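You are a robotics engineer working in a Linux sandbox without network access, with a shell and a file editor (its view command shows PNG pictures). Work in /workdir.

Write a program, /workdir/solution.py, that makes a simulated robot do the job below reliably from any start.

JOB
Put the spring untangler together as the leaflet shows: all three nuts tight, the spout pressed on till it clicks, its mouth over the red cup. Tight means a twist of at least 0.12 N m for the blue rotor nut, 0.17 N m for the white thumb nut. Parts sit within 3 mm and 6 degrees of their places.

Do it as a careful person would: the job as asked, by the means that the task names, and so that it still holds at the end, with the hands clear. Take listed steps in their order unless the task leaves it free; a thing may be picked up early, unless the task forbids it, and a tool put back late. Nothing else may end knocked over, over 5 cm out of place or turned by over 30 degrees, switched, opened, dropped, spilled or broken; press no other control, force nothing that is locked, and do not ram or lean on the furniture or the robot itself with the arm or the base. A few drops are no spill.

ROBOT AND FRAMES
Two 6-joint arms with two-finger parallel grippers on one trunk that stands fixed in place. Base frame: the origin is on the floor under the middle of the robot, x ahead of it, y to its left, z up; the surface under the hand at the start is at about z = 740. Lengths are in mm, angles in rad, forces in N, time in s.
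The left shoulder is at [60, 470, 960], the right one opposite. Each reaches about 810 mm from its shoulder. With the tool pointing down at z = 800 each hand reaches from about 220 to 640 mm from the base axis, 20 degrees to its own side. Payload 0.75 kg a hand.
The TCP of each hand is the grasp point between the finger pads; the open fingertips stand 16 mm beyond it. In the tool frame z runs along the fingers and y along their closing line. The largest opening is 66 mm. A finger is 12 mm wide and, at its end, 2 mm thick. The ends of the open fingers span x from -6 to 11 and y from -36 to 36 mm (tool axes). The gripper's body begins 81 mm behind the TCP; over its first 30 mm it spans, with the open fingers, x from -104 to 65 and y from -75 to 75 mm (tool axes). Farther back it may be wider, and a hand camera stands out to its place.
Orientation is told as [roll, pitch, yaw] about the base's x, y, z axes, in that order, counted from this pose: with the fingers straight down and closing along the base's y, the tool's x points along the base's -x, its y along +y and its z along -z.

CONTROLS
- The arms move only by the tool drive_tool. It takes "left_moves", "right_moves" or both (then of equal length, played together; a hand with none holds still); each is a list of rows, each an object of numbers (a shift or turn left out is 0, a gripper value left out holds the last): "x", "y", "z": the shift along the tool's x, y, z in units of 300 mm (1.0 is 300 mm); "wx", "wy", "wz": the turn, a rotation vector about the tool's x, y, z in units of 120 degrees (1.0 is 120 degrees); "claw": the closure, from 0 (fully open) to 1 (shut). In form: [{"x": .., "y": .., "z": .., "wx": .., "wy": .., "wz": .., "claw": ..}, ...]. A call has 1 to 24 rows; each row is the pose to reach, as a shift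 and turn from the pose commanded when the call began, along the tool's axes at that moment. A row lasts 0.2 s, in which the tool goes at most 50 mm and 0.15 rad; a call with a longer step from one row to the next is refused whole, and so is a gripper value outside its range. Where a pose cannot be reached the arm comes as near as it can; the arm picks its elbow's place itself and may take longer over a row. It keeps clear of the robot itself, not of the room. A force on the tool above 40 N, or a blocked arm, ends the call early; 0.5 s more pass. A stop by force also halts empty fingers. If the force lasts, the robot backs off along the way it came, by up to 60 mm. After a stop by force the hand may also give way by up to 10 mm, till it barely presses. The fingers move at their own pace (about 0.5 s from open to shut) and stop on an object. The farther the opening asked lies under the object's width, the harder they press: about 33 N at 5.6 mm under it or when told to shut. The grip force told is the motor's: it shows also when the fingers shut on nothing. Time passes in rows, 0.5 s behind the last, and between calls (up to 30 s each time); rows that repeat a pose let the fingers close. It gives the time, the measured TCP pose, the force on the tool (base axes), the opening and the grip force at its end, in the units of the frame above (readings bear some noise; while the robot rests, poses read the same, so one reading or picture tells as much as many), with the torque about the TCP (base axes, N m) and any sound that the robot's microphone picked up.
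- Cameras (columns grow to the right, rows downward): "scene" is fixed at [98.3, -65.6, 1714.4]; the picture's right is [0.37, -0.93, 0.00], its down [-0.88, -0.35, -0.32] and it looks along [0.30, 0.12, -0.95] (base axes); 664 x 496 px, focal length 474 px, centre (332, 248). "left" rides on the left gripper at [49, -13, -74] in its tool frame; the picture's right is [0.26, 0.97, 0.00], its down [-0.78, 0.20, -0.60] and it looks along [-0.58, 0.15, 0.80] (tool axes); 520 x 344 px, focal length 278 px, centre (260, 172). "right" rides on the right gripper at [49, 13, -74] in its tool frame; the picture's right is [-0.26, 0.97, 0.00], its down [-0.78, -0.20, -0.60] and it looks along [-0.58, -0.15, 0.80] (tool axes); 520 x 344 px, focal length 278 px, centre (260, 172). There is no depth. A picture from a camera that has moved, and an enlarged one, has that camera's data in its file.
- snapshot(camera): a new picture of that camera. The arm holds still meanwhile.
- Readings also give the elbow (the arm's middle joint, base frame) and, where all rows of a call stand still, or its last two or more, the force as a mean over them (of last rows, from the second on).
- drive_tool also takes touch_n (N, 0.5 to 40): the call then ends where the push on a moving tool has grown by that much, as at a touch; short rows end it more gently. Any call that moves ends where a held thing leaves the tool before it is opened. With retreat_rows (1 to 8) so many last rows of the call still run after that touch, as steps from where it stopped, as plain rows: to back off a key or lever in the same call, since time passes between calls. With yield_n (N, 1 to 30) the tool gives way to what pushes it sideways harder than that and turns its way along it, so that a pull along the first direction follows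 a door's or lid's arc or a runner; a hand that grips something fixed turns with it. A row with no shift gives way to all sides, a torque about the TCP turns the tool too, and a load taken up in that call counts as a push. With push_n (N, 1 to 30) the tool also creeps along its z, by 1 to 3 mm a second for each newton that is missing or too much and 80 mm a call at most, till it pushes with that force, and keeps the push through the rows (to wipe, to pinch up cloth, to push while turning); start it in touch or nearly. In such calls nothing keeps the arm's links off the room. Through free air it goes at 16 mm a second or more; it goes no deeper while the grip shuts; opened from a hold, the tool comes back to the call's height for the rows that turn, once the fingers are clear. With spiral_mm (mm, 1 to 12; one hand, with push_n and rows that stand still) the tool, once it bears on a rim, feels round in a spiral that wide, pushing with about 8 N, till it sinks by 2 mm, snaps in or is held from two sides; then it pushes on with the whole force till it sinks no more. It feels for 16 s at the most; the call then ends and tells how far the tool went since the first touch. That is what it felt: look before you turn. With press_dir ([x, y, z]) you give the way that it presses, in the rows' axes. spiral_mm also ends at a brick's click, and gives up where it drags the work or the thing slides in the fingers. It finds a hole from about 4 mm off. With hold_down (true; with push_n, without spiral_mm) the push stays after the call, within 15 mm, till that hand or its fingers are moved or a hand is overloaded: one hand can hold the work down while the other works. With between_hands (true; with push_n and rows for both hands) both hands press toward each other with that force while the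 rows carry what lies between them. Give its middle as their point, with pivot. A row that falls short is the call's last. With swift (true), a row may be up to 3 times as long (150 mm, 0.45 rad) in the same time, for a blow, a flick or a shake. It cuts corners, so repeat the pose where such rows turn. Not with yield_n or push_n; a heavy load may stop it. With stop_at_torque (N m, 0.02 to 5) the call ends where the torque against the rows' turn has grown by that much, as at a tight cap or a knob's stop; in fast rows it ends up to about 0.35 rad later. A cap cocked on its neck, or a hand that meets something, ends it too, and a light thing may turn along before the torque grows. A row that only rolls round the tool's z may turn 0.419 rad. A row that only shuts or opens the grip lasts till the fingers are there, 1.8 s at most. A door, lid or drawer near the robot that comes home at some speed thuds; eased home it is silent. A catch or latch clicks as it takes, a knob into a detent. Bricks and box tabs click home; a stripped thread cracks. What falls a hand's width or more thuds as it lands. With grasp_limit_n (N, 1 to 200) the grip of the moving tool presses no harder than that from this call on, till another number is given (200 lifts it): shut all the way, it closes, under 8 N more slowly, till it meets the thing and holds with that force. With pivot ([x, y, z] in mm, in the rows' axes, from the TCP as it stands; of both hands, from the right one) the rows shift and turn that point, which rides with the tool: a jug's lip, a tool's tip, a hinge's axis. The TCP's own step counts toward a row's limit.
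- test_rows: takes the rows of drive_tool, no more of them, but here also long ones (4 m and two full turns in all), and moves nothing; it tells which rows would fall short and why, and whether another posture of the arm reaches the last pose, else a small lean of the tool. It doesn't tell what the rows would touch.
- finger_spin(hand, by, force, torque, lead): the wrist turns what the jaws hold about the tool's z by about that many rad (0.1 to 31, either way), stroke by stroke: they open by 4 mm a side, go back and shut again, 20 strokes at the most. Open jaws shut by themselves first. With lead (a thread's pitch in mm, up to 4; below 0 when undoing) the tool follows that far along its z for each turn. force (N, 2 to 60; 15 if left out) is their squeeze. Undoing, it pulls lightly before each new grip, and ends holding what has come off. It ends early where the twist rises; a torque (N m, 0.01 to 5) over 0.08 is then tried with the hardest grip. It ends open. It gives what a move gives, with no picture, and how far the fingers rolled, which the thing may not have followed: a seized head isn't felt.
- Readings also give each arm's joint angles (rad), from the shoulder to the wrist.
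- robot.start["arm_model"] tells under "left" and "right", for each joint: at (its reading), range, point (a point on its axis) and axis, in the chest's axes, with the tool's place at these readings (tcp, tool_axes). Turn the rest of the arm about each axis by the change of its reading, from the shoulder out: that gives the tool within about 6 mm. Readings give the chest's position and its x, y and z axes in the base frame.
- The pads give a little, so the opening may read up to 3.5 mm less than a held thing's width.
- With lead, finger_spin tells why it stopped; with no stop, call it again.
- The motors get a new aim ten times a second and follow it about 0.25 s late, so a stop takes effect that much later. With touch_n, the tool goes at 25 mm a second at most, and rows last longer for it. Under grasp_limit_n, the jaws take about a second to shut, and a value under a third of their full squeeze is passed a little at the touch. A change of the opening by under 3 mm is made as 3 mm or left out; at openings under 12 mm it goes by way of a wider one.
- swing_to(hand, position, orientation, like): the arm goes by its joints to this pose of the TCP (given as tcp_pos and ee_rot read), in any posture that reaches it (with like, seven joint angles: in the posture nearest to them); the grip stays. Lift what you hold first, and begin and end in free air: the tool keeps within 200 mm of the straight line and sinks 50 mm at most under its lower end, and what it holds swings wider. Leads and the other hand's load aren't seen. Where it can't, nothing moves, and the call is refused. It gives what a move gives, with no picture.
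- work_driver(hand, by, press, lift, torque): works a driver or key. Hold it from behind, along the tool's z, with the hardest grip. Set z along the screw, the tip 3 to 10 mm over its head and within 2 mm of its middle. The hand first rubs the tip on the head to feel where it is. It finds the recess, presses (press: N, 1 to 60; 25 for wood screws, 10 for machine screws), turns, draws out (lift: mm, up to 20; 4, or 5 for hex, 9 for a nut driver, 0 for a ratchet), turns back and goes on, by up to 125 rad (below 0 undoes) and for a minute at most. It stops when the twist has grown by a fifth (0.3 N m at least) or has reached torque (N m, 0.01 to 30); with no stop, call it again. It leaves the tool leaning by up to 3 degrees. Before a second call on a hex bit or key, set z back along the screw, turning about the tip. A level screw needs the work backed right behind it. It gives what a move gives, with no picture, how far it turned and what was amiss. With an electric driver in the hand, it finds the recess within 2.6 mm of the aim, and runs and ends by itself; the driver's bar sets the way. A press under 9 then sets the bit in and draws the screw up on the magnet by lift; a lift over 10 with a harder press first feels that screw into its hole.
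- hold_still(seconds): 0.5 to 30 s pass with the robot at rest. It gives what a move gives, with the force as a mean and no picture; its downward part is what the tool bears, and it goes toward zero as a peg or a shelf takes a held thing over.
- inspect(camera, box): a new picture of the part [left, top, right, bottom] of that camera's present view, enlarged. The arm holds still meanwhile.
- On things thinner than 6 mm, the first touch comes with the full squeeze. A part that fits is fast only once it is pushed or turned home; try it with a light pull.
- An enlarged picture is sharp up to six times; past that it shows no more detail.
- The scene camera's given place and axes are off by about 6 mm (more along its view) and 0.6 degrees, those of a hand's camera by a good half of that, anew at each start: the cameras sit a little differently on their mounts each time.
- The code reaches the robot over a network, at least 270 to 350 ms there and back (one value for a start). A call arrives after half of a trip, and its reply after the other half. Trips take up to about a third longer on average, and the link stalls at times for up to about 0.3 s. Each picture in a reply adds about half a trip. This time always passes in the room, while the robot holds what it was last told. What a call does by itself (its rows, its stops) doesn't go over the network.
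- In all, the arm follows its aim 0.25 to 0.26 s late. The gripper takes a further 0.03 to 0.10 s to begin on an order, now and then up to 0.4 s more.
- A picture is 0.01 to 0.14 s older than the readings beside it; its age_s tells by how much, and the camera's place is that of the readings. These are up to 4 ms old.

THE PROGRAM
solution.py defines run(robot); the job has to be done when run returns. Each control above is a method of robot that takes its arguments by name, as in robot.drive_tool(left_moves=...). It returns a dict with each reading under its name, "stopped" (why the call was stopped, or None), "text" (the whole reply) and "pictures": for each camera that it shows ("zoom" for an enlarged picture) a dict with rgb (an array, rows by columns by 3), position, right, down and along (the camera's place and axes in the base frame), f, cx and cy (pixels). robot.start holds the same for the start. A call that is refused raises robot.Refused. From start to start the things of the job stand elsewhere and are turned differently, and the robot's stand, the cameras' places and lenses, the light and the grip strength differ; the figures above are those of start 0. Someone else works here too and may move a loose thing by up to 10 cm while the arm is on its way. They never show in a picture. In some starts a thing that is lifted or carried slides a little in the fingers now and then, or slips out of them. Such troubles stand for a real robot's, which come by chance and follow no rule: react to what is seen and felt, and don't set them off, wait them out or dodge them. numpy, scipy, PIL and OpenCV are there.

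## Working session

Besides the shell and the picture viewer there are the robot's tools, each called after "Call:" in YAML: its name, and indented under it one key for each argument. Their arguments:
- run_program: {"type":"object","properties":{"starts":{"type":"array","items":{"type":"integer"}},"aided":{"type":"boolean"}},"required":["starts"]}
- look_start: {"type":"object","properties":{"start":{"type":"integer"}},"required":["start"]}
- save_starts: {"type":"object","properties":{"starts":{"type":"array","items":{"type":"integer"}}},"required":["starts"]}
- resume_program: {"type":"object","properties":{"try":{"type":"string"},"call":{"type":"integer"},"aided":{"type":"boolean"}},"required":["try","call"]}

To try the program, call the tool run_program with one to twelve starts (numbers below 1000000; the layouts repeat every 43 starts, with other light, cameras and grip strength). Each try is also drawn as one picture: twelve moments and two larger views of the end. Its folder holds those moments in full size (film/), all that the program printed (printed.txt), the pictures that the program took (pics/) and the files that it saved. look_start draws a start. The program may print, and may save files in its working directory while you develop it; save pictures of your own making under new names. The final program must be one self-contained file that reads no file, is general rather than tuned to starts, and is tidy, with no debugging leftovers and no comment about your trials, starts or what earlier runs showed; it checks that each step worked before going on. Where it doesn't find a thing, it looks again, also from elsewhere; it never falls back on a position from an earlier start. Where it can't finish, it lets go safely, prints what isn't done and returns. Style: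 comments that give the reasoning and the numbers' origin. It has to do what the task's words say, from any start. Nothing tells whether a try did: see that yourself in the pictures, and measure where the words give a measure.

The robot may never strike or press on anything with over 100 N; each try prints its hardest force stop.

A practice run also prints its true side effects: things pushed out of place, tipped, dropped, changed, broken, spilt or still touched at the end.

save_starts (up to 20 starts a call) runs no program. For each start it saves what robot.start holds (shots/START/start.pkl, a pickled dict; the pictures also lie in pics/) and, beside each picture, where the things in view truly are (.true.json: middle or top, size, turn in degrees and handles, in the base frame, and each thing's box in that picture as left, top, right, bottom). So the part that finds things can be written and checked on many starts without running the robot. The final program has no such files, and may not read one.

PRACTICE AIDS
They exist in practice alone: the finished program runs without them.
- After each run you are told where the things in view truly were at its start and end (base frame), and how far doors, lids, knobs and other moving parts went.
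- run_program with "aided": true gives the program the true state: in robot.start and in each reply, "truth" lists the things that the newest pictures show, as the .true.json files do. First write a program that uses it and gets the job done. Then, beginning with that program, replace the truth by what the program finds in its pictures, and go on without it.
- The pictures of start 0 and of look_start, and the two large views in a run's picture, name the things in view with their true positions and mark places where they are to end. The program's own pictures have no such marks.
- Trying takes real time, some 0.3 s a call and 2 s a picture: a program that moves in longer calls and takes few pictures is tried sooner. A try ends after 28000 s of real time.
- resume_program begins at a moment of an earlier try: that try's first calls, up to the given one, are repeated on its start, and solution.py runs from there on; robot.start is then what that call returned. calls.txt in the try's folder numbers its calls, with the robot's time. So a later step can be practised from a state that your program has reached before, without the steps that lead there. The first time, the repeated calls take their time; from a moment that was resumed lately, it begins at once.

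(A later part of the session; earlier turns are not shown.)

```bash
cd /workdir && ls -la . src dev runs && cat src/10_geom.py
```

```text
.:
total 44
drwxr-xr-x  8 agent agent 4096 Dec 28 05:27 .
drwxr-xr-x 22 root  root  4096 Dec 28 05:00 ..
drwxr-xr-x  2 agent agent 4096 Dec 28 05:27 dev
drwxr-xr-x  2 agent agent 4096 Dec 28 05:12 pics
drwxr-xr-x 13 agent agent 4096 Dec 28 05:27 runs
drwxr-xr-x 22 agent agent 4096 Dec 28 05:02 shots
-rw-r--r--  1 agent agent 5098 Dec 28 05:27 solution.py
drwxr-xr-x  2 agent agent 4096 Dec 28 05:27 src
drwxr-xr-x  3 agent agent 4096 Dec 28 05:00 start0

dev:
total 72
drwxr-xr-x 2 agent agent 4096 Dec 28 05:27 .
drwxr-xr-x 8 agent agent 4096 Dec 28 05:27 ..
-rw-r--r-- 1 agent agent 1269 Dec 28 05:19 an1.py
-rw-r--r-- 1 agent agent 1442 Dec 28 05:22 an2.py
-rw-r--r-- 1 agent agent 3985 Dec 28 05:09 base0.py
-rw-r--r-- 1 agent agent 8569 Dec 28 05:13 fit0.py
-rw-r--r-- 1 agent agent 5359 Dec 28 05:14 geo1.pkl
-rw-r--r-- 1 agent agent 3301 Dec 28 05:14 geo1.py
-rw-r--r-- 1 agent agent 5393 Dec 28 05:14 geo2.pkl
-rw-r--r-- 1 agent agent 1483 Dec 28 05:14 geo2.py
-rw-r--r-- 1 agent agent 5372 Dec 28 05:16 geo3.py
-rw-r--r-- 1 agent agent  853 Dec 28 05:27 lib.py
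-rw-r--r-- 1 agent agent  669 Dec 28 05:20 sh.py

runs:
total 52
drwxr-xr-x 13 agent agent 4096 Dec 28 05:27 .
drwxr-xr-x  8 agent agent 4096 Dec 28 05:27 ..
drwxr-xr-x  3 agent agent 4096 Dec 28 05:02 002_start1
drwxr-xr-x  4 agent agent 4096 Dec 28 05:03 003_start1
drwxr-xr-x  4 agent agent 4096 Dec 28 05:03 004_start1
drwxr-xr-x  4 agent agent 4096 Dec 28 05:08 005_start1
drwxr-xr-x  4 agent agent 4096 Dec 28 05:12 006_start1
drwxr-xr-x  4 agent agent 4096 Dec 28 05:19 007_start1
drwxr-xr-x  4 agent agent 4096 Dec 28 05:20 008_start1
drwxr-xr-x  4 agent agent 4096 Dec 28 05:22 009_start1
drwxr-xr-x  4 agent agent 4096 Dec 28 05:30 010_start1
drwxr-xr-x  4 agent agent 4096 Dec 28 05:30 010_start4
drwxr-xr-x  4 agent agent 4096 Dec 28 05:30 010_start8

src:
total 48
drwxr-xr-x 2 agent agent  4096 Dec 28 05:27 .
drwxr-xr-x 8 agent agent  4096 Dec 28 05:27 ..
-rw-r--r-- 1 agent agent  5454 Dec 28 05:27 10_geom.py
-rw-r--r-- 1 agent agent 14241 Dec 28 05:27 20_shapes.py
-rw-r--r-- 1 agent agent 13755 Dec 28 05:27 30_vision.py
"""Puts the spring untangler together with two soft, inexact arms.

Order, from the leaflet: base, rotor, blue nut, drum, lid, two white nuts, cup, spout, funnel.

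The arms' readings are off by degrees and their joints stick, so every part has a measured edge
model that is fitted to the pictures: on the table to grasp it, in the fingers to know how it is
held, and on the base to know where the hand truly is. Lengths are in mm, angles in rad, and a
pose is a 4 x 4 matrix.
"""
import cv2
import numpy as np
from scipy import ndimage
from scipy.spatial.transform import Rotation

PI, DEG = np.pi, np.pi / 180
UP = np.array([0.0, 0.0, 1.0])
TABLE = 740.0
HANDS = ("left", "right")


class Trouble(Exception):
    """A step can't be carried out as things stand."""


# --------------------------------------------------------------------------------------- poses

def turn(vector):
    return Rotation.from_rotvec(vector).as_matrix()


def turn_of(R):
    return Rotation.from_matrix(R[:3, :3]).as_rotvec()


def rx(a):
    c, s = np.cos(a), np.sin(a)
    return np.array([[1, 0, 0], [0, c, -s], [0, s, c]])


def ry(a):
    c, s = np.cos(a), np.sin(a)
    return np.array([[c, 0, s], [0, 1, 0], [-s, 0, c]])


def rz(a):
    c, s = np.cos(a), np.sin(a)
    return np.array([[c, -s, 0], [s, c, 0], [0, 0, 1]])


def pose(p=(0, 0, 0), R=None):
    T = np.eye(4)
    T[:3, 3] = p
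    if R is not None:
        T[:3, :3] = R
    return T


def inv(T):
    return pose(-T[:3, :3].T @ T[:3, 3], T[:3, :3].T)


def apply(T, points):
    return np.asarray(points, float) @ T[:3, :3].T + T[:3, 3]


def nudge(x):
    """The pose of a six-vector: shift, then rotation vector."""
    return pose(x[:3], turn(x[3:]))


def gap(A, B):
    """The six-vector that leads from A to B, in A's axes."""
    D = inv(A) @ B
    return np.r_[D[:3, 3], turn_of(D)]


def adjoint(T):
    """Takes a six-vector in T's own axes to the axes that T is given in."""
    R, A = T[:3, :3], np.zeros((6, 6))
    A[:3, :3] = A[3:, 3:] = R
    A[:3, 3:] = np.cross(T[:3, 3], R.T).T
    return A


def spread(shift, degrees):
    """Covariance of a six-vector from its standard deviations."""
    return np.diag(np.r_[np.ones(3) * shift, np.ones(3) * degrees * DEG] ** 2)


def flat(x, y, yaw=0.0, z=TABLE):
    return pose((x, y, z), rz(yaw))


def yaw_of(T):
    return np.arctan2(T[1, 0], T[0, 0])


def tilt_of(T):
    return np.arccos(np.clip(T[2, 2], -1, 1))


def wrap(a):
    return (a + PI) % (2 * PI) - PI


def norm(v):
    return float(np.linalg.norm(v))


def unit(v):
    return np.asarray(v, float) / norm(v)


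def blend(A, B, t):
    x = gap(A, B)
    return A @ nudge(t * x)


# ---------------------------------------------------------------------------------- kinematics

# Link lengths and the upper arm's crank, from the joint points of robot.start["arm_model"].
UPPER_ARM, FOREARM, HAND, CRANK = 305.9, 300.0, 200.0, 0.1974
SHOULDER = {"left": np.array([60.0, 470.0, 960.0]), "right": np.array([60.0, -470.0, 960.0])}
MIRROR = {"left": -1, "right": 1}
JOINT_LOW = np.array([-3.05, -1.81, 0.22, -3.05, -1.83, -3.05])
JOINT_HIGH = np.array([3.05, 1.22, 3.10, 3.05, 2.19, 3.05])
DOWN = np.diag([-1.0, 1.0, -1.0])


def forward(hand, q):
    s = MIRROR[hand]
    waist = rz(s * q[0])
    fore = waist @ ry(q[1] + q[2])
    R = fore @ rz(s * q[3]) @ ry(q[4]) @ rz(s * q[5])
    upper = waist @ ry(q[1] + CRANK)
    return pose(SHOULDER[hand] + UPPER_ARM * upper[:, 2] + FOREARM * fore[:, 2] + HAND * R[:, 2], R)


def backward(hand, T, like=None):
    """Joint angles with the elbow up, nearest to `like`; None where the arm is too short."""
    s = MIRROR[hand]
    w = T[:3, 3] - HAND * T[:3, 2] - SHOULDER[hand]
    d = norm(w)
    if not 100 < d < UPPER_ARM + FOREARM - 0.01:
        return None
    heading = np.arctan2(w[1], w[0])
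    inner = np.arccos((UPPER_ARM ** 2 + d * d - FOREARM ** 2) / (2 * UPPER_ARM * d))
    q1 = np.arctan2(np.hypot(w[0], w[1]), w[2]) - inner - CRANK
    q2 = np.arccos((d * d - UPPER_ARM ** 2 - FOREARM ** 2) / (2 * UPPER_ARM * FOREARM)) + CRANK
    M = (rz(heading) @ ry(q1 + q2)).T @ T[:3, :3]
    q3, q4 = np.arctan2(M[1, 2], M[0, 2]), np.arccos(np.clip(M[2, 2], -1, 1))
    q5 = np.arctan2(M[2, 1], -M[2, 0])
    if abs(wrap(s * q3 - (0 if like is None else like[3]))) > PI / 2:
        q3, q4, q5 = wrap(q3 + PI), -q4, wrap(q5 + PI)
    q = np.array([s * heading, q1, q2, s * q3, q4, s * q5])
    if like is not None:
        q[5] = like[5] + wrap(q[5] - like[5])
    return q


def jacobian(hand, q):
    """Shift of the TCP and turn of the tool, in base axes, for each joint."""
    s = MIRROR[hand]
    T, waist = forward(hand, q), rz(s * q[0])
    fore = waist @ ry(q[1] + q[2])
    elbow = SHOULDER[hand] + UPPER_ARM * (waist @ ry(q[1] + CRANK))[:, 2]
    wrist = T[:3, 3] - HAND * T[:3, 2]
    axes = np.array([s * UP, waist[:, 1], waist[:, 1], s * fore[:, 2],
                     (fore @ rz(s * q[3]))[:, 1], s * T[:3, 2]])
    points = np.array([SHOULDER[hand], SHOULDER[hand], elbow, wrist, wrist, wrist])
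    return np.vstack([np.cross(axes, T[:3, 3] - points).T, axes.T])


def camera_mount(hand):
    """The hand camera's nominal pose in the tool frame, as the task gives it."""
    s = MIRROR[hand]
    axes = np.array([[-0.2567 * s, 0.9665, 0], [-0.7752, -0.2060 * s, -0.5972],
                     [-0.5772, -0.1532 * s, 0.8021]])
    return pose((48.9, 12.6 * s, -74.1), Rotation.from_matrix(axes.T).as_matrix())
```

```bash
cd /workdir && cat src/20_shapes.py src/30_vision.py dev/lib.py
```

```text
# -------------------------------------------------------------------------------------- shapes

class Shape:
    """A rigid thing: the edges that a picture shows of it, coloured spots, and its solid."""

    def __init__(self):
        self.points, self.tangents = np.zeros((0, 3)), np.zeros((0, 3))
        self.spots, self.spot_normals, self.colours = np.zeros((0, 3)), np.zeros((0, 3)), []
        self.limbs, self.pipes = [], []               # outlines that depend on the viewpoint
        self.cones, self.blocks, self.balls = [], [], []

    def edge(self, points, tangents):
        self.points = np.vstack([self.points, points])
        self.tangents = np.vstack([self.tangents, tangents])

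    def circle(self, x, y, z, r, first=0.0, last=2 * PI, step=2.0):
        n = max(int(r * (last - first) / step), int(2.5 * (last - first)))
        a = first + (np.arange(n) + 0.5) / n * (last - first)
        self.edge(np.c_[x + r * np.cos(a), y + r * np.sin(a), z + 0 * a],
                  np.c_[-np.sin(a), np.cos(a), 0 * a])

    def line(self, a, b, step=2.5):
        a, b = np.array(a, float), np.array(b, float)
        n = max(2, int(norm(b - a) / step))
        t = (np.arange(n)[:, None] + 1) / (n + 1)
        self.edge(a + t * (b - a), np.tile(unit(b - a), (n, 1)))

    def cone(self, x, y, z0, z1, r0, r1=None, outline=True, solid=True):
        cone = (x, y, z0, z1, r0, r0 if r1 is None else r1)
        if outline:
            self.limbs.append(cone)
        if solid:
            self.cones.append(cone)

    def block(self, low, high):
        self.blocks.append((np.vstack([np.eye(3), -np.eye(3)]), np.r_[high, np.negative(low)]))

    def paint(self, colour, spots, normals=UP):
        spots = np.array(spots, float)
        self.spots = np.vstack([self.spots, spots])
        self.spot_normals = np.vstack([self.spot_normals, np.broadcast_to(normals, spots.shape)])
        self.colours += [colour] * len(spots)

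    def paint_ring(self, colour, x, y, z, r, n, facing=(0, 1)):
        """Spots on a circle; `facing` is their normal's outward and upward part."""
        a = (np.arange(n) + 0.5) * 2 * PI / n
        out = np.c_[np.cos(a), np.sin(a), 0 * a]
        self.paint(colour, [x, y, z] + r * out, facing[0] * out + facing[1] * UP)

    def edges(self, eye):
        """Edge points and their tangents as seen from `eye`, hidden ones included."""
        P, T = [self.points], [self.tangents]
        for x, y, z0, z1, r0, r1 in self.limbs:
            e = eye - [x, y, z0]
            cosine = (r0 + (r1 - r0) / (z1 - z0) * e[2]) / max(np.hypot(e[0], e[1]), 1e-6)
            if abs(cosine) > 0.95:
                continue
            n = max(2, int(np.hypot(z1 - z0, r1 - r0) / 2.5))
            t = (np.arange(n)[:, None] + 1) / (n + 1)
            for side in (1, -1):
                a = np.arctan2(e[1], e[0]) + side * np.arccos(cosine)
                out = np.array([np.cos(a), np.sin(a), 0])
                low, high = [x, y, z0] + r0 * out, [x, y, z1] + r1 * out
                P.append(low + t * (high - low))
                T.append(np.tile(unit(high - low), (n, 1)))
        for middle, along, r in self.pipes:
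            v = eye - middle
            v -= along * (v * along).sum(1, keepdims=True)
            d = np.maximum(np.linalg.norm(v, axis=1, keepdims=True), r)
            for side in (1, -1):
                P.append(middle + r / d * (r / d * v
                                           + side * np.sqrt(1 - (r / d) ** 2) * np.cross(along, v)))
                T.append(along)
        return np.vstack(P), np.vstack(T)

    def hides(self, P, eye, grow=-0.3):
        """Which of the points the solid, grown by `grow`, covers as seen from `eye`."""
        D = eye - P
        hidden = np.zeros(len(P), bool)
        for normals, limits in self.blocks:
            room, rate = limits + grow - P @ normals.T, D @ normals.T
            t = room / np.where(abs(rate) < 1e-9, 1e-9, rate)
            hidden |= (np.where(rate <= -1e-9, t, 0).max(1).clip(0)
                       < np.where(rate > -1e-9, t, 1).min(1).clip(None, 1))
        for centre, r in self.balls:
            t = (((centre - P) * D).sum(1) / (D * D).sum(1)).clip(0, 1)
            hidden |= np.linalg.norm(centre - P - t[:, None] * D, axis=1) < r + grow
        rise = np.where(abs(D[:, 2]) < 1e-9, 1e-9, D[:, 2])
        for x, y, z0, z1, r0, r1 in self.cones:
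            a, b = (z0 - grow - P[:, 2]) / rise, (z1 + grow - P[:, 2]) / rise
            low, high = np.minimum(a, b).clip(0), np.maximum(a, b).clip(None, 1)
            slope = (r1 - r0) / (z1 - z0)
            r, dr, off = r0 + grow + slope * (P[:, 2] - z0), slope * rise, P[:, :2] - [x, y]
            A = (D[:, :2] ** 2).sum(1) - dr * dr
            B, C = (off * D[:, :2]).sum(1) - r * dr, (off * off).sum(1) - r * r
            nearest = np.clip(-B / np.maximum(A, 1e-9), low, np.maximum(low, high))
            hidden |= (low < high) & (np.min([A * t * t + 2 * B * t + C
                                              for t in (low, nearest, high)], axis=0) < 0)
        return hidden

    def skin(self, step=3.0):
        """Points all over the solid's surface, for keeping clear of it."""
        out = []
        for x, y, z0, z1, r0, r1 in self.cones or self.limbs:
            rings = [(z0 + t * (z1 - z0), r0 + t * (r1 - r0))
                     for t in np.linspace(0, 1, int((z1 - z0) / step) + 2)]
            if self.cones:
                rings += [(z1, r) for r in np.arange(0, r1, step)]
            for z, r in rings:
                a = np.linspace(0, 2 * PI, int(2 * PI * r / step) + 4)
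                out.append(np.c_[x + r * np.cos(a), y + r * np.sin(a), z + 0 * a])
        for _, limits in self.blocks:
            axes = [np.linspace(-lo, hi, int((hi + lo) / step) + 2)
                    for hi, lo in zip(limits[:3], limits[3:])]
            grid = np.stack(np.meshgrid(*axes), -1).reshape(-1, 3)
            out.append(grid[((grid == limits[:3]) | (grid == -limits[3:])).any(1)])
        ways = np.array([unit(v) for v in np.mgrid[-1:2, -1:2, -1:2].reshape(3, -1).T if v.any()])
        out += [centre + r * ways for centre, r in self.balls]
        return np.vstack(out)


# All sizes below were measured by fitting these same edges to close-ups from many sides. A part's
# origin is the middle of its underside, and z points up as it sits in the finished untangler.
RING_TOP, DISC_TOP, COLLAR_TOP, SHAFT_TIP, ROD_TIP = 72.0, 76.2, 80.3, 110.0, 166.0
ROD_Y, DISH_X, DISH_FLOOR, DISH_TOP = 52.0, 92.0, 72.0, 78.0
ROTOR_HEIGHT, DRUM_HEIGHT, LID_THICK = 16.0, 70.0, 8.0
SOCKET_X, SOCKET_TOP, SPIGOT_X, SPIGOT_TOP = -18.0, 22.0, 24.0, 20.0
SPOUT_RISE, SPOUT_SPAN, SPOUT_COLLAR = 33.0, 67.0, 15.7
PLATE = np.array([(-58, -62), (126, -62), (126, 62), (-58, 62)], float)


def base_shape():
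    """Origin on the table under the shaft; x points to the cup's dish."""
    s = Shape()
    for a, b in zip(PLATE, np.roll(PLATE, 1, 0)):
        s.line((*a, 10), (*b, 10), step=4)
    s.block((-58, -62, 0), (126, 62, 10))
    s.paint("grey", [(x, y, 10) for x in range(-48, 120, 24) for y in (-52, -26, 26, 52)])
    s.cone(0, 0, 10, 66, 41.7)                                                     # motor
    s.circle(0, 0, 10, 41.7, step=4)
    s.paint_ring("blue", 0, 0, 22, 41.7, 16, (1, 0))
    s.cone(0, 0, 66, RING_TOP, 47, outline=False)
    s.circle(0, 0, 66, 47, step=4)
    s.circle(0, 0, RING_TOP, 47, step=3)
    s.cone(0, 0, 70, DISC_TOP, 36, outline=False)
    s.circle(0, 0, DISC_TOP, 36, step=3)
    s.paint_ring("grey", 0, 0, DISC_TOP, 26, 12)
    s.block((-10, -61, 65), (10, 61, 71.4))                                        # the rods' ears
    for side in (1, -1):
        corners = [(x, side * y, 71.4) for x, y in ((-10, 47), (-10, 61), (10, 61), (10, 47))]
        for a, b in zip(corners, corners[1:]):
            s.line(a, b)
        s.cone(0, side * ROD_Y, RING_TOP, ROD_TIP - 1, 2.8)
        s.circle(0, side * ROD_Y, ROD_TIP, 2)
    s.cone(0, 0, 75, COLLAR_TOP, 7, outline=False)                                 # shaft
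    s.circle(0, 0, COLLAR_TOP, 7)
    s.cone(0, 0, COLLAR_TOP, 95.4, 3.9)
    s.cone(0, 0, 95.4, SHAFT_TIP - 1, 2.8)
    s.circle(0, 0, SHAFT_TIP, 2)
    s.cone(DISH_X, 0, 10, 66, 11.5)                                                # dish
    s.cone(DISH_X, 0, 66, DISH_TOP, 28.3)
    s.circle(DISH_X, 0, 66, 28.3, step=3)
    s.circle(DISH_X, 0, DISH_TOP, 28.3, step=3)
    s.circle(DISH_X, 0, DISH_TOP, 25, step=3)
    s.paint_ring("grey", DISH_X, 0, DISH_TOP, 14, 6)
    return s


def rotor_shape():
    s = Shape()
    s.cone(0, 0, 0, 4, 29, outline=False)
    s.circle(0, 0, 4, 29)
    s.cone(0, 0, 4, ROTOR_HEIGHT, 9)
    s.circle(0, 0, ROTOR_HEIGHT, 9, step=1)
    s.circle(0, 0, ROTOR_HEIGHT, 4.15, step=1)
    s.block((-28, -1.5, 0), (28, 1.5, 14))
    s.block((-1.5, -28, 0), (1.5, 28, 14))
    for k in range(4):
        for side in (1.5, -1.5):
            s.line(rz(k * PI / 2) @ (10, side, 14), rz(k * PI / 2) @ (28, side, 14))
    s.paint_ring("orange", 0, 0, 4, 24, 16)
    s.paint_ring("orange", 0, 0, ROTOR_HEIGHT, 6.5, 6)
    return s


def nut_shape(colour, r, height, boss):
    s = Shape()
    s.cone(0, 0, 0, 5.6, boss, outline=False)
    s.cone(0, 0, 5.6, height, r)
    s.circle(0, 0, height, r, step=1)
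    s.circle(0, 0, 5.6, r)
    s.circle(0, 0, height, 3.05, step=0.6)
    s.paint_ring(colour, 0, 0, height, r - 2.5, 12)
    s.paint_ring(colour, 0, 0, height, 5.5, 6)
    s.paint_ring(colour, 0, 0, 10, r, 10, (1, 0))
    s.paint("dark", [(0, 0, height)])
    return s


def drum_shape():
    s = Shape()
    s.cone(0, 0, 0, DRUM_HEIGHT, 40, solid=False)              # one sees through it
    for z in (0, DRUM_HEIGHT):
        s.circle(0, 0, z, 40, step=2.5)
    s.circle(0, 0, DRUM_HEIGHT, 37, step=2.5)
    for z in (15, 35, 55):
        s.paint_ring("glass", 0, 0, z, 40, 14, (1, 0))
    return s


def lid_shape():
    """The spigot for the spout lies toward +x, the funnel's socket toward -x."""
    s, big, small = Shape(), 43.0, 9.1
    a = np.arcsin((big - small) / ROD_Y)
    for half in (0, PI):
        s.circle(0, 0, LID_THICK, big, half - a, half + a)
        s.circle(0, ROD_Y * np.cos(half), LID_THICK, small, half + a, half + PI - a)
        s.circle(0, ROD_Y * np.cos(half), LID_THICK, 3.85, step=0.8)
        for side in (1, -1):
            s.line(rz(half) @ (side * big * np.cos(a), big * np.sin(a), LID_THICK),
                   rz(half) @ (side * small * np.cos(a), ROD_Y + small * np.sin(a), LID_THICK))
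    for t in np.linspace(-1, 1, 17):
        s.cone(0, t * ROD_Y, 0, LID_THICK, big - (big - small) * abs(t), outline=False)
    s.cone(SOCKET_X, 0, LID_THICK, SOCKET_TOP, 12.4, outline=False)
    s.circle(SOCKET_X, 0, SOCKET_TOP, 12.4)
    s.circle(SOCKET_X, 0, SOCKET_TOP, 9.35)
    s.cone(SPIGOT_X, 0, LID_THICK, SPIGOT_TOP - 1, 7.9)
    s.circle(SPIGOT_X, 0, SPIGOT_TOP, 7.0, step=1)
    s.circle(SPIGOT_X, 0, SPIGOT_TOP, 4.75, step=1)
    s.paint("dark", [(x * k, y, LID_THICK) for k in (1, -1) for x, y in
                     ((3, 0), (36, 12), (36, -12), (24, 28), (24, -28), (8, 24), (8, -24),
                      (10, 44), (10, -44))])
    s.paint_ring("grey", SPIGOT_X, 0, SPIGOT_TOP, 6.2, 6)
    return s


def cup_shape():
    s = Shape()
    s.cone(0, 0, 0, 48, 24)
    s.circle(0, 0, 48, 24, step=1.5)
    s.circle(0, 0, 48, 21.8, step=1.5)
    s.circle(0, 0, 0, 24)
    s.paint_ring("red", 0, 0, 48, 19, 12)
    for z in (8, 36):
        s.paint_ring("red", 0, 0, z, 24, 12, (1, 0))
    return s


def funnel_shape():
    s = Shape()
    s.cone(0, 0, 0, 13, 8)
    s.cone(0, 0, 13, 42, 9, 28)
    s.cone(0, 0, 42, 52, 28)
    s.circle(0, 0, 52, 28, step=1.5)
    s.circle(0, 0, 52, 25.8, step=1.5)
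    s.circle(0, 0, 42, 28)
    s.paint_ring("yellow", 0, 0, 52, 23, 14)
    s.paint_ring("yellow", 0, 0, 52, 12, 6)
    for z, r in ((6, 8), (20, 13.6), (34, 22.8), (46, 28)):
        s.paint_ring("yellow", 0, 0, z, r, 10, (1, 0))
    return s


def spout_shape():
    """Origin in the mouth of the collar that goes on the lid; x points to the outlet."""
    s, r, inner, outer, mouth = Shape(), 7.9, 10.0, 16.0, -8.0
    path = [((0, 0, z), UP) for z in np.linspace(SPOUT_COLLAR + 1.5, SPOUT_RISE - inner, 3)]
    path += [((inner * (1 - np.cos(a)), 0, SPOUT_RISE - inner * (1 - np.sin(a))),
              (np.sin(a), 0, np.cos(a))) for a in np.linspace(0, PI / 2, 9)[1:-1]]
    path += [((x, 0, SPOUT_RISE), (1, 0, 0)) for x in np.linspace(inner, SPOUT_SPAN - outer, 18)]
    path += [((SPOUT_SPAN - outer * (1 - np.sin(a)), 0, SPOUT_RISE - outer * (1 - np.cos(a))),
              (np.cos(a), 0, -np.sin(a))) for a in np.linspace(0, PI / 2, 11)[1:-1]]
    middle, along = (np.array(v, float) for v in zip(*path))
    s.pipes.append((middle, along, r))
    s.balls += [(centre, r - 0.2) for centre in middle]
    s.cone(0, 0, 0, SPOUT_COLLAR, 11)
    s.cone(SPOUT_SPAN, 0, mouth, SPOUT_RISE - outer, r)
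    s.circle(0, 0, 0, 11, step=1.5)
    s.circle(0, 0, SPOUT_COLLAR, 11, step=1.5)
    s.circle(SPOUT_SPAN, 0, mouth, r, step=1.5)
    inside = [*middle[::2], *[(SPOUT_SPAN, 0, z) for z in (-3, 2, 7, 12)],
              *[(x, 0, z) for x in (-6, 0, 6) for z in (4, 11)]]
    s.paint("white", inside, (0, 0, 0))                       # no normal: seen from any side
    return s


SHAPES = {"base": base_shape(), "rotor": rotor_shape(), "drum": drum_shape(), "lid": lid_shape(),
          "blue nut": nut_shape("blue", 11.5, 14, 7.2), "white nut": nut_shape("white", 12.2, 15, 7.6),
          "cup": cup_shape(), "funnel": funnel_shape(), "spout": spout_shape()}


def fingers_shape(opening):
    """Both fingers in the tool frame: wedges that widen from 12 mm at the tip to 56 at the root."""
    s = Shape()
    for side in (1, -1):
        normals = np.array([(1, 0, 0.33), (-1, 0, 0.33), (0, -side, 0), (0, side, 0.45),
                            (0, 0, 1), (0, 0, -1)])
        tip = np.array([(9, 0, 16), (-4, 0, 16), (0, side * opening / 2, 16),
                        (0, side * (opening / 2 + 2.5), 16), (0, 0, 16), (0, 0, -60)])
        normals = normals / np.linalg.norm(normals, axis=1, keepdims=True)
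        s.blocks.append((normals, (normals * tip).sum(1)))
    return s


# -------------------------------------------------------------------------------------- vision

# Colours are told in log(R/G), log(B/G) and log brightness. The table's green, the commonest colour
# of any view, gives each camera's cast: neutral grey lies this far from it.
GREY_FROM_GREEN = np.array([0.24, 0.17, 0.0])
# Hue (degrees), its half width and the least strength of each paint in that plane.
PAINTS = {"orange": (-52, 16, 0.62), "red": (-8, 18, 0.5), "yellow": (-83, 12, 0.85),
          "blue": (139, 28, 0.35), "green": (-143, 20, 0.17)}
WAYS = 8                                              # edge directions that are told apart


def ramp(v, low, high):
    return np.clip((v - low) / (high - low), 0, 1)


def log_colour(rgb):
    v = np.log(cv2.GaussianBlur(rgb.astype(np.float32), (0, 0), 0.9) + 6)
    return np.dstack([v[..., 0] - v[..., 1], v[..., 2] - v[..., 1], v.mean(2)])


def table_colour(rgb):
    """The table's log colour and the share of the picture that it fills."""
    v = log_colour(rgb)
    green = (v[..., 0] < -0.07) & (v[..., 1] < -0.13) & (v[..., 2] > 3.5)
    return (np.median(v[green], axis=0), green.mean()) if green.any() else (None, 0.0)


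class Picture:
    def __init__(self, data, green):
        self.rgb, self.f, self.green = data["rgb"], float(data["f"]), green
        self.centre = np.array([data["cx"], data["cy"]]) - 0.5
        self.size = np.array(self.rgb.shape[1::-1])
        axes = np.array([data["right"], data["down"], data["along"]]).T
        self.told = pose(data["position"], Rotation.from_matrix(axes).as_matrix())
        self.pose = self.told                         # replaced by the calibrated pose
        self.blinds = []                              # (shape, pose in the camera's frame)
        # The square root evens out the grain between light and dark.
        self.soft = np.sqrt(cv2.GaussianBlur(self.rgb.astype(np.float32), (0, 0), 0.9) + 4)
        self.grain = float(np.median(np.linalg.norm(self.soft[2:] - self.soft[:-2], axis=2))) / 2
        self.cache = {}

    def pixels(self, in_camera):
        return self.centre + self.f * in_camera[..., :2] / np.maximum(in_camera[..., 2:], 1.0)

    def project(self, points):
        return self.pixels(apply(inv(self.pose), points))

    def inside(self, uv, margin=3):
        return ((uv >= margin) & (uv <= self.size - 1 - margin)).all(-1)

    def colour(self, name):
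        """How well each pixel matches a colour, 0 to 1."""
        if "hue" not in self.cache:
            v = log_colour(self.rgb) - (self.green + GREY_FROM_GREEN).astype(np.float32)
            self.cache["hue"] = (np.arctan2(v[..., 1], v[..., 0]) / DEG,
                                 np.hypot(v[..., 0], v[..., 1]), v[..., 2])
        if name not in self.cache:
            hue, strength, light = self.cache["hue"]

            def near(middle, width):
                return ramp(abs((hue - middle + 180) % 360 - 180), 1.4 * width, 0.8 * width)
            if name in PAINTS:
                middle, width, least = PAINTS[name]
                match = near(middle, width) * ramp(strength, 0.6 * least, 1.1 * least)
            elif name == "glass":                     # the drum turns the green behind it bluish
                match = near(172, 22) * ramp(strength, 0.07, 0.13) * ramp(strength, 0.45, 0.3)
            else:
                low, high = {"grey": (-0.5, -0.2), "white": (-0.1, 0.3), "dark": (-0.1, -0.4)}[name]
                match = ramp(strength, 0.2, 0.11) * ramp(light, low, high)
            self.cache[name] = match.astype(np.float32)
        return self.cache[name]

    def evidence(self, blur, colours):
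        """Maps of edge strength for each direction, then of the colours, at half size."""
        if "ways" not in self.cache:
            gx, gy = (cv2.Sobel(self.soft, -1, *d, ksize=5) / 128 for d in ((1, 0), (0, 1)))
            xx, xy, yy = ((a * b).sum(2) for a, b in ((gx, gx), (gx, gy), (gy, gy)))
            xx, xy, yy = (cv2.GaussianBlur(m, (0, 0), 1.0) for m in (xx, xy, yy))
            scale = xx + yy + (0.03 + 1.5 * self.grain) ** 2
            self.cache["ways"] = [
                np.maximum(((xx - yy) * np.cos(2 * a) + 2 * xy * np.sin(2 * a)) / scale, 0) ** 2
                for a in np.arange(WAYS) * PI / WAYS]
        key = (blur, tuple(colours))
        if key not in self.cache:
            def smooth(m, sigma):
                half = cv2.resize(m.astype(np.float32), None, fx=0.5, fy=0.5,
                                  interpolation=cv2.INTER_AREA)
                return cv2.GaussianBlur(half, (0, 0), max(sigma / 2, 0.3))
            # Busy backgrounds such as the leaflet have edges everywhere: only the excess counts.
            busy = smooth(np.mean(self.cache["ways"], axis=0), 10)
            maps = [(smooth(m, blur) - busy) * (1 + blur / 4) for m in self.cache["ways"]]
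            maps += [smooth(self.colour(name), blur / 2) - 0.3 for name in colours]
            self.cache[key] = np.pad(np.array(maps), ((0, 0), (1, 1), (1, 1)))
        return self.cache[key]

    def look_up(self, maps, layer, uv):
        u = np.clip(uv[..., 0] * 0.5 + 1.25, 0, maps.shape[2] - 1).astype(np.int32)
        v = np.clip(uv[..., 1] * 0.5 + 1.25, 0, maps.shape[1] - 1).astype(np.int32)
        return maps[layer, v, u]

    def crossings(self, uv, normal, reach):
        """Edge strength along each normal, out to `reach` pixels either way."""
        steps = np.arange(-reach - 1, reach + 2)[None, :, None]
        along, total = np.c_[-normal[:, 1], normal[:, 0]], 0
        for side in (-3, -1.5, 0, 1.5, 3):
            at = (uv[:, None] + steps * normal[:, None] + side * along[:, None]).astype(np.float32)
            total = total + cv2.remap(self.soft, at[..., 0], at[..., 1], cv2.INTER_CUBIC,
                                      borderMode=cv2.BORDER_REPLICATE)
        return np.linalg.norm(total[:, 2:] - total[:, :-2], axis=2) / 10


class Sight:
    """What one picture should show of a body: a list of (shape, pose on the body)."""

    def __init__(self, picture, body, T, others=()):
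        self.picture = picture
        self.to_camera = inv(picture.pose) @ T
        eye = inv(self.to_camera)[:3, 3]
        solids = [(s, inv(A), -0.3) for s, A in body]
        solids += [(s, inv(A) @ T, 1.0) for s, A in others]
        solids += [(s, inv(A) @ self.to_camera, 1.5) for s, A in picture.blinds]

        def shown(P, own=True):
            in_camera = apply(self.to_camera, P)
            ok = (in_camera[:, 2] > 15) & picture.inside(picture.pixels(in_camera))
            for shape, A, grow in solids[0 if own else len(body):]:
                ok[ok] = ~shape.hides(apply(A, P[ok]), apply(A, eye), grow)
            return ok
        edges = [(s.edges(apply(inv(A), eye)), A) for s, A in body]
        P = np.vstack([apply(A, p) for (p, _), A in edges])
        tangents = np.vstack([t @ A[:3, :3].T for (_, t), A in edges])
        ok = shown(P)
        self.points, self.in_camera = P[ok], apply(self.to_camera, P[ok])
        self.uv = picture.pixels(self.in_camera)
        t = picture.pixels(apply(self.to_camera, P[ok] + 0.05 * tangents[ok])) - self.uv
        self.normal = np.c_[t[:, 1], -t[:, 0]] / (np.linalg.norm(t, axis=1, keepdims=True) + 1e-12)
        spots = np.vstack([apply(A, s.spots) for s, A in body])
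        facing = np.vstack([s.spot_normals @ A[:3, :3].T for s, A in body])
        any_side = ~facing.any(1)
        ok = np.where(any_side, shown(spots, own=False), shown(spots + 0.5 * facing)
                      & ((facing * (eye - spots)).sum(1) > 0.15 * norm(eye)))
        self.spots = spots[ok]
        self.colours = [c for c, k in zip(sum((s.colours for s, _ in body), []), ok) if k]

    def slopes(self):
        """Pixels that each edge point moves along its normal for a six-vector of the body."""
        c, n = self.in_camera, self.normal
        g = np.c_[n / c[:, 2:], -(n * c[:, :2]).sum(1) / c[:, 2] ** 2] @ self.to_camera[:3, :3]
        return self.picture.f * np.c_[g, np.cross(self.points, g)]

    def offsets(self, sigma):
        """Distance to the likeliest edge along each normal, and a weight (0 where none shows)."""
        reach = int(2.5 * sigma + 2)
        E = self.picture.crossings(self.uv, self.normal, reach)
        steps, middle = np.arange(1 - reach, reach), E[:, 1:-1]
        floor = 0.015 + 1.2 * self.picture.grain
        peak = (middle >= E[:, :-2]) & (middle > E[:, 2:]) & (middle > floor)
        merit = peak * np.sqrt(np.minimum(middle, 0.5)) * np.exp(-0.5 * (steps / sigma) ** 2)
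        i, j = np.arange(len(E)), merit.argmax(1)
        a, b, c = E[i, j], E[i, j + 1], E[i, j + 2]
        found = merit.max(1) > 0
        between = np.where(found, 0.5 * (a - c) / np.minimum(a - 2 * b + c, -1e-9), 0)
        return steps[j] + between, found * ramp(b, 0.5 * floor, 0.15 + 2 * floor)

    def merit(self, R, p, blur):
        """Evidence for the body moved by each of the turns R and shifts p."""
        names = sorted(set(self.colours))
        skip = max(1, len(self.points) // 220)
        n = self.normal[::skip]
        layer = np.r_[np.round(np.arctan2(n[:, 1], n[:, 0]) / PI * WAYS) % WAYS,
                      [WAYS + names.index(c) for c in self.colours]].astype(int)
        weight = np.r_[np.full(len(n), 1 / max(len(n), 1)),
                       np.full(len(self.spots), 0.6 / max(len(self.spots), 8))]
        P = np.vstack([self.points[::skip], self.spots]).astype(np.float32)
        C = self.to_camera
        moved = P @ (C[:3, :3] @ R).transpose(0, 2, 1).astype(np.float32)
        moved += apply(C, p)[:, None].astype(np.float32)
        maps = self.picture.evidence(blur, names)
        return self.picture.look_up(maps, layer, self.picture.pixels(moved)) @ weight

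    def paint_match(self):
        if not len(self.spots):
            return 0.0
        uv = self.picture.pixels(apply(self.to_camera, self.spots)).round().astype(int)
        return float(np.mean([self.picture.colour(c)[v, u] for c, (u, v) in zip(self.colours, uv)]))


class Fit:
    """A fitted pose. `edges` is the share of its edges found, `paint` that of its colours."""

    def __init__(self, T, information, edges, paint, count):
        self.T, self.information = T, information
        self.edges, self.paint, self.count = edges, paint, count
        self.merit = edges + 0.4 * paint


def settle(pictures, body, T, prior, cov, others=(), sigmas=(3, 2, 1.5, 1.2, 1)):
    """Robust least squares on the edges nearest to where the pose T puts them."""
    stiff = np.linalg.inv(cov)
    for sigma in sigmas:
        sights = [s for s in (Sight(p, body, T, others) for p in pictures) if len(s.points)]
        if not sights:
            return Fit(T, np.zeros((6, 6)), 0.0, 0.0, 0)
        d, w = (np.concatenate(v) for v in zip(*(s.offsets(sigma) for s in sights)))
        J, x, off = np.vstack([s.slopes() for s in sights]), np.zeros(6), gap(T, prior)
        for _ in range(4):
            # Neighbouring points err together, so each counts as good to about 1.5 px only.
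            weight = 0.45 * w / (1 + ((d - J @ x) / (0.6 * sigma)) ** 2)
            information = J.T @ (weight[:, None] * J)
            x = np.linalg.solve(information + stiff, J.T @ (weight * d) + stiff @ off)
        T = T @ nudge(x)
    found = np.exp(-0.5 * ((d - J @ x) / 0.9) ** 2) * np.minimum(2 * w, 1)
    return Fit(T, information, float(found.mean()), np.mean([s.paint_match() for s in sights]),
               len(d))


def fit(pictures, body, prior, cov, others=(), rivals=3):
    """The body's pose near `prior`: a population search on blurred evidence, then `settle`."""
    sights = [s for s in (Sight(p, body, prior, others) for p in pictures) if len(s.points) > 8]
    if not sights:
        return Fit(prior, np.zeros((6, 6)), 0.0, 0.0, 0)
    root = np.linalg.cholesky(cov)
    moves = np.vstack([s.slopes() for s in sights]) @ root
    # Steps are scaled so that each direction moves the edges by about the present blur.
    power, axes = np.linalg.eigh(moves.T @ moves / len(moves))
    reach = np.sqrt(power.clip(1e-9))
    rng = np.random.default_rng(0)
    z = np.vstack([np.zeros(6), 1.3 * rng.normal(size=(min(int(60 * reach[-1]) + 200, 2500), 6))])
    for blur in [b for b in (12, 6, 3) if b < reach[-1]] + [1.5]:
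        for size in (1.0, 0.6, 0.35):
            x = z @ root.T
            merit = sum(s.merit(turn(x[:, 3:]), x[:, :3], blur) for s in sights) / len(sights)
            z = z[np.argsort(0.003 * (z * z).sum(1) - merit)]
            best = []                                 # unlike leaders, so that rivals stay alive
            for candidate in z[:200]:
                if len(best) < 12 and all(norm((candidate - b) @ axes * reach) > size * blur
                                          for b in best):
                    best.append(candidate)
            best = np.array(best)
            step = np.minimum(size * blur / reach, 0.6) * rng.normal(size=(420, 6))
            parents = (len(best) * rng.random(420) ** 2).astype(int)
            z = np.vstack([best, best[parents] + step @ axes.T])
    starts = [prior @ nudge(root @ b) for b in best[:1]]
    starts += [prior @ nudge(root @ b) for b in best[1:]
               if norm((b - best[0]) @ axes * reach) > 2][:rivals - 1]
    rough = [settle(pictures, body, T, prior, cov, others, (2.5, 1.5)) for T in starts]
    return settle(pictures, body, max(rough, key=lambda f: f.merit).T, prior, cov, others,
                  (1.5, 1.2, 1))


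def alone(name):
    return [(SHAPES[name], np.eye(4))]


def seen_from(camera, T, shift, degrees):
    """What a camera's pose error means as an error of the body at T."""
    A = adjoint(inv(T) @ camera)
    return A @ spread(shift, degrees) @ A.T
import glob, pickle, time, sys
for f in sorted(glob.glob('/workdir/src/*.py')): exec(compile(open(f).read(),f,'exec'))
np.set_printoptions(suppress=True,linewidth=200,precision=2)
def drawfit(pic,body,T,others=(),im=None,col=(255,0,255),k=1):
    s=Sight(pic,body,T,others)
    if im is None: im=cv2.resize(pic.rgb,None,fx=k,fy=k,interpolation=cv2.INTER_CUBIC)
    for u in s.uv:
        x,y=((u+.5)*k-.5).round().astype(int); im[y:y+k,x:x+k]=col
    return im
def sheet(ims,name='/workdir/pics/a.png',c=3):
    h=max(i.shape[0] for i in ims); w=max(i.shape[1] for i in ims); M=np.zeros((h*((len(ims)+c-1)//c),w*c,3),np.uint8)
    for j,i in enumerate(ims): M[(j//c)*h:(j//c)*h+i.shape[0],(j%c)*w:(j%c)*w+i.shape[1]]=i
    cv2.imwrite(name,M[...,::-1])
def truebase(t):
    R=rz(t['yaw']*DEG); return pose(np.array([*t['centre'][:2],740])-R@[34,0,0],R)
```

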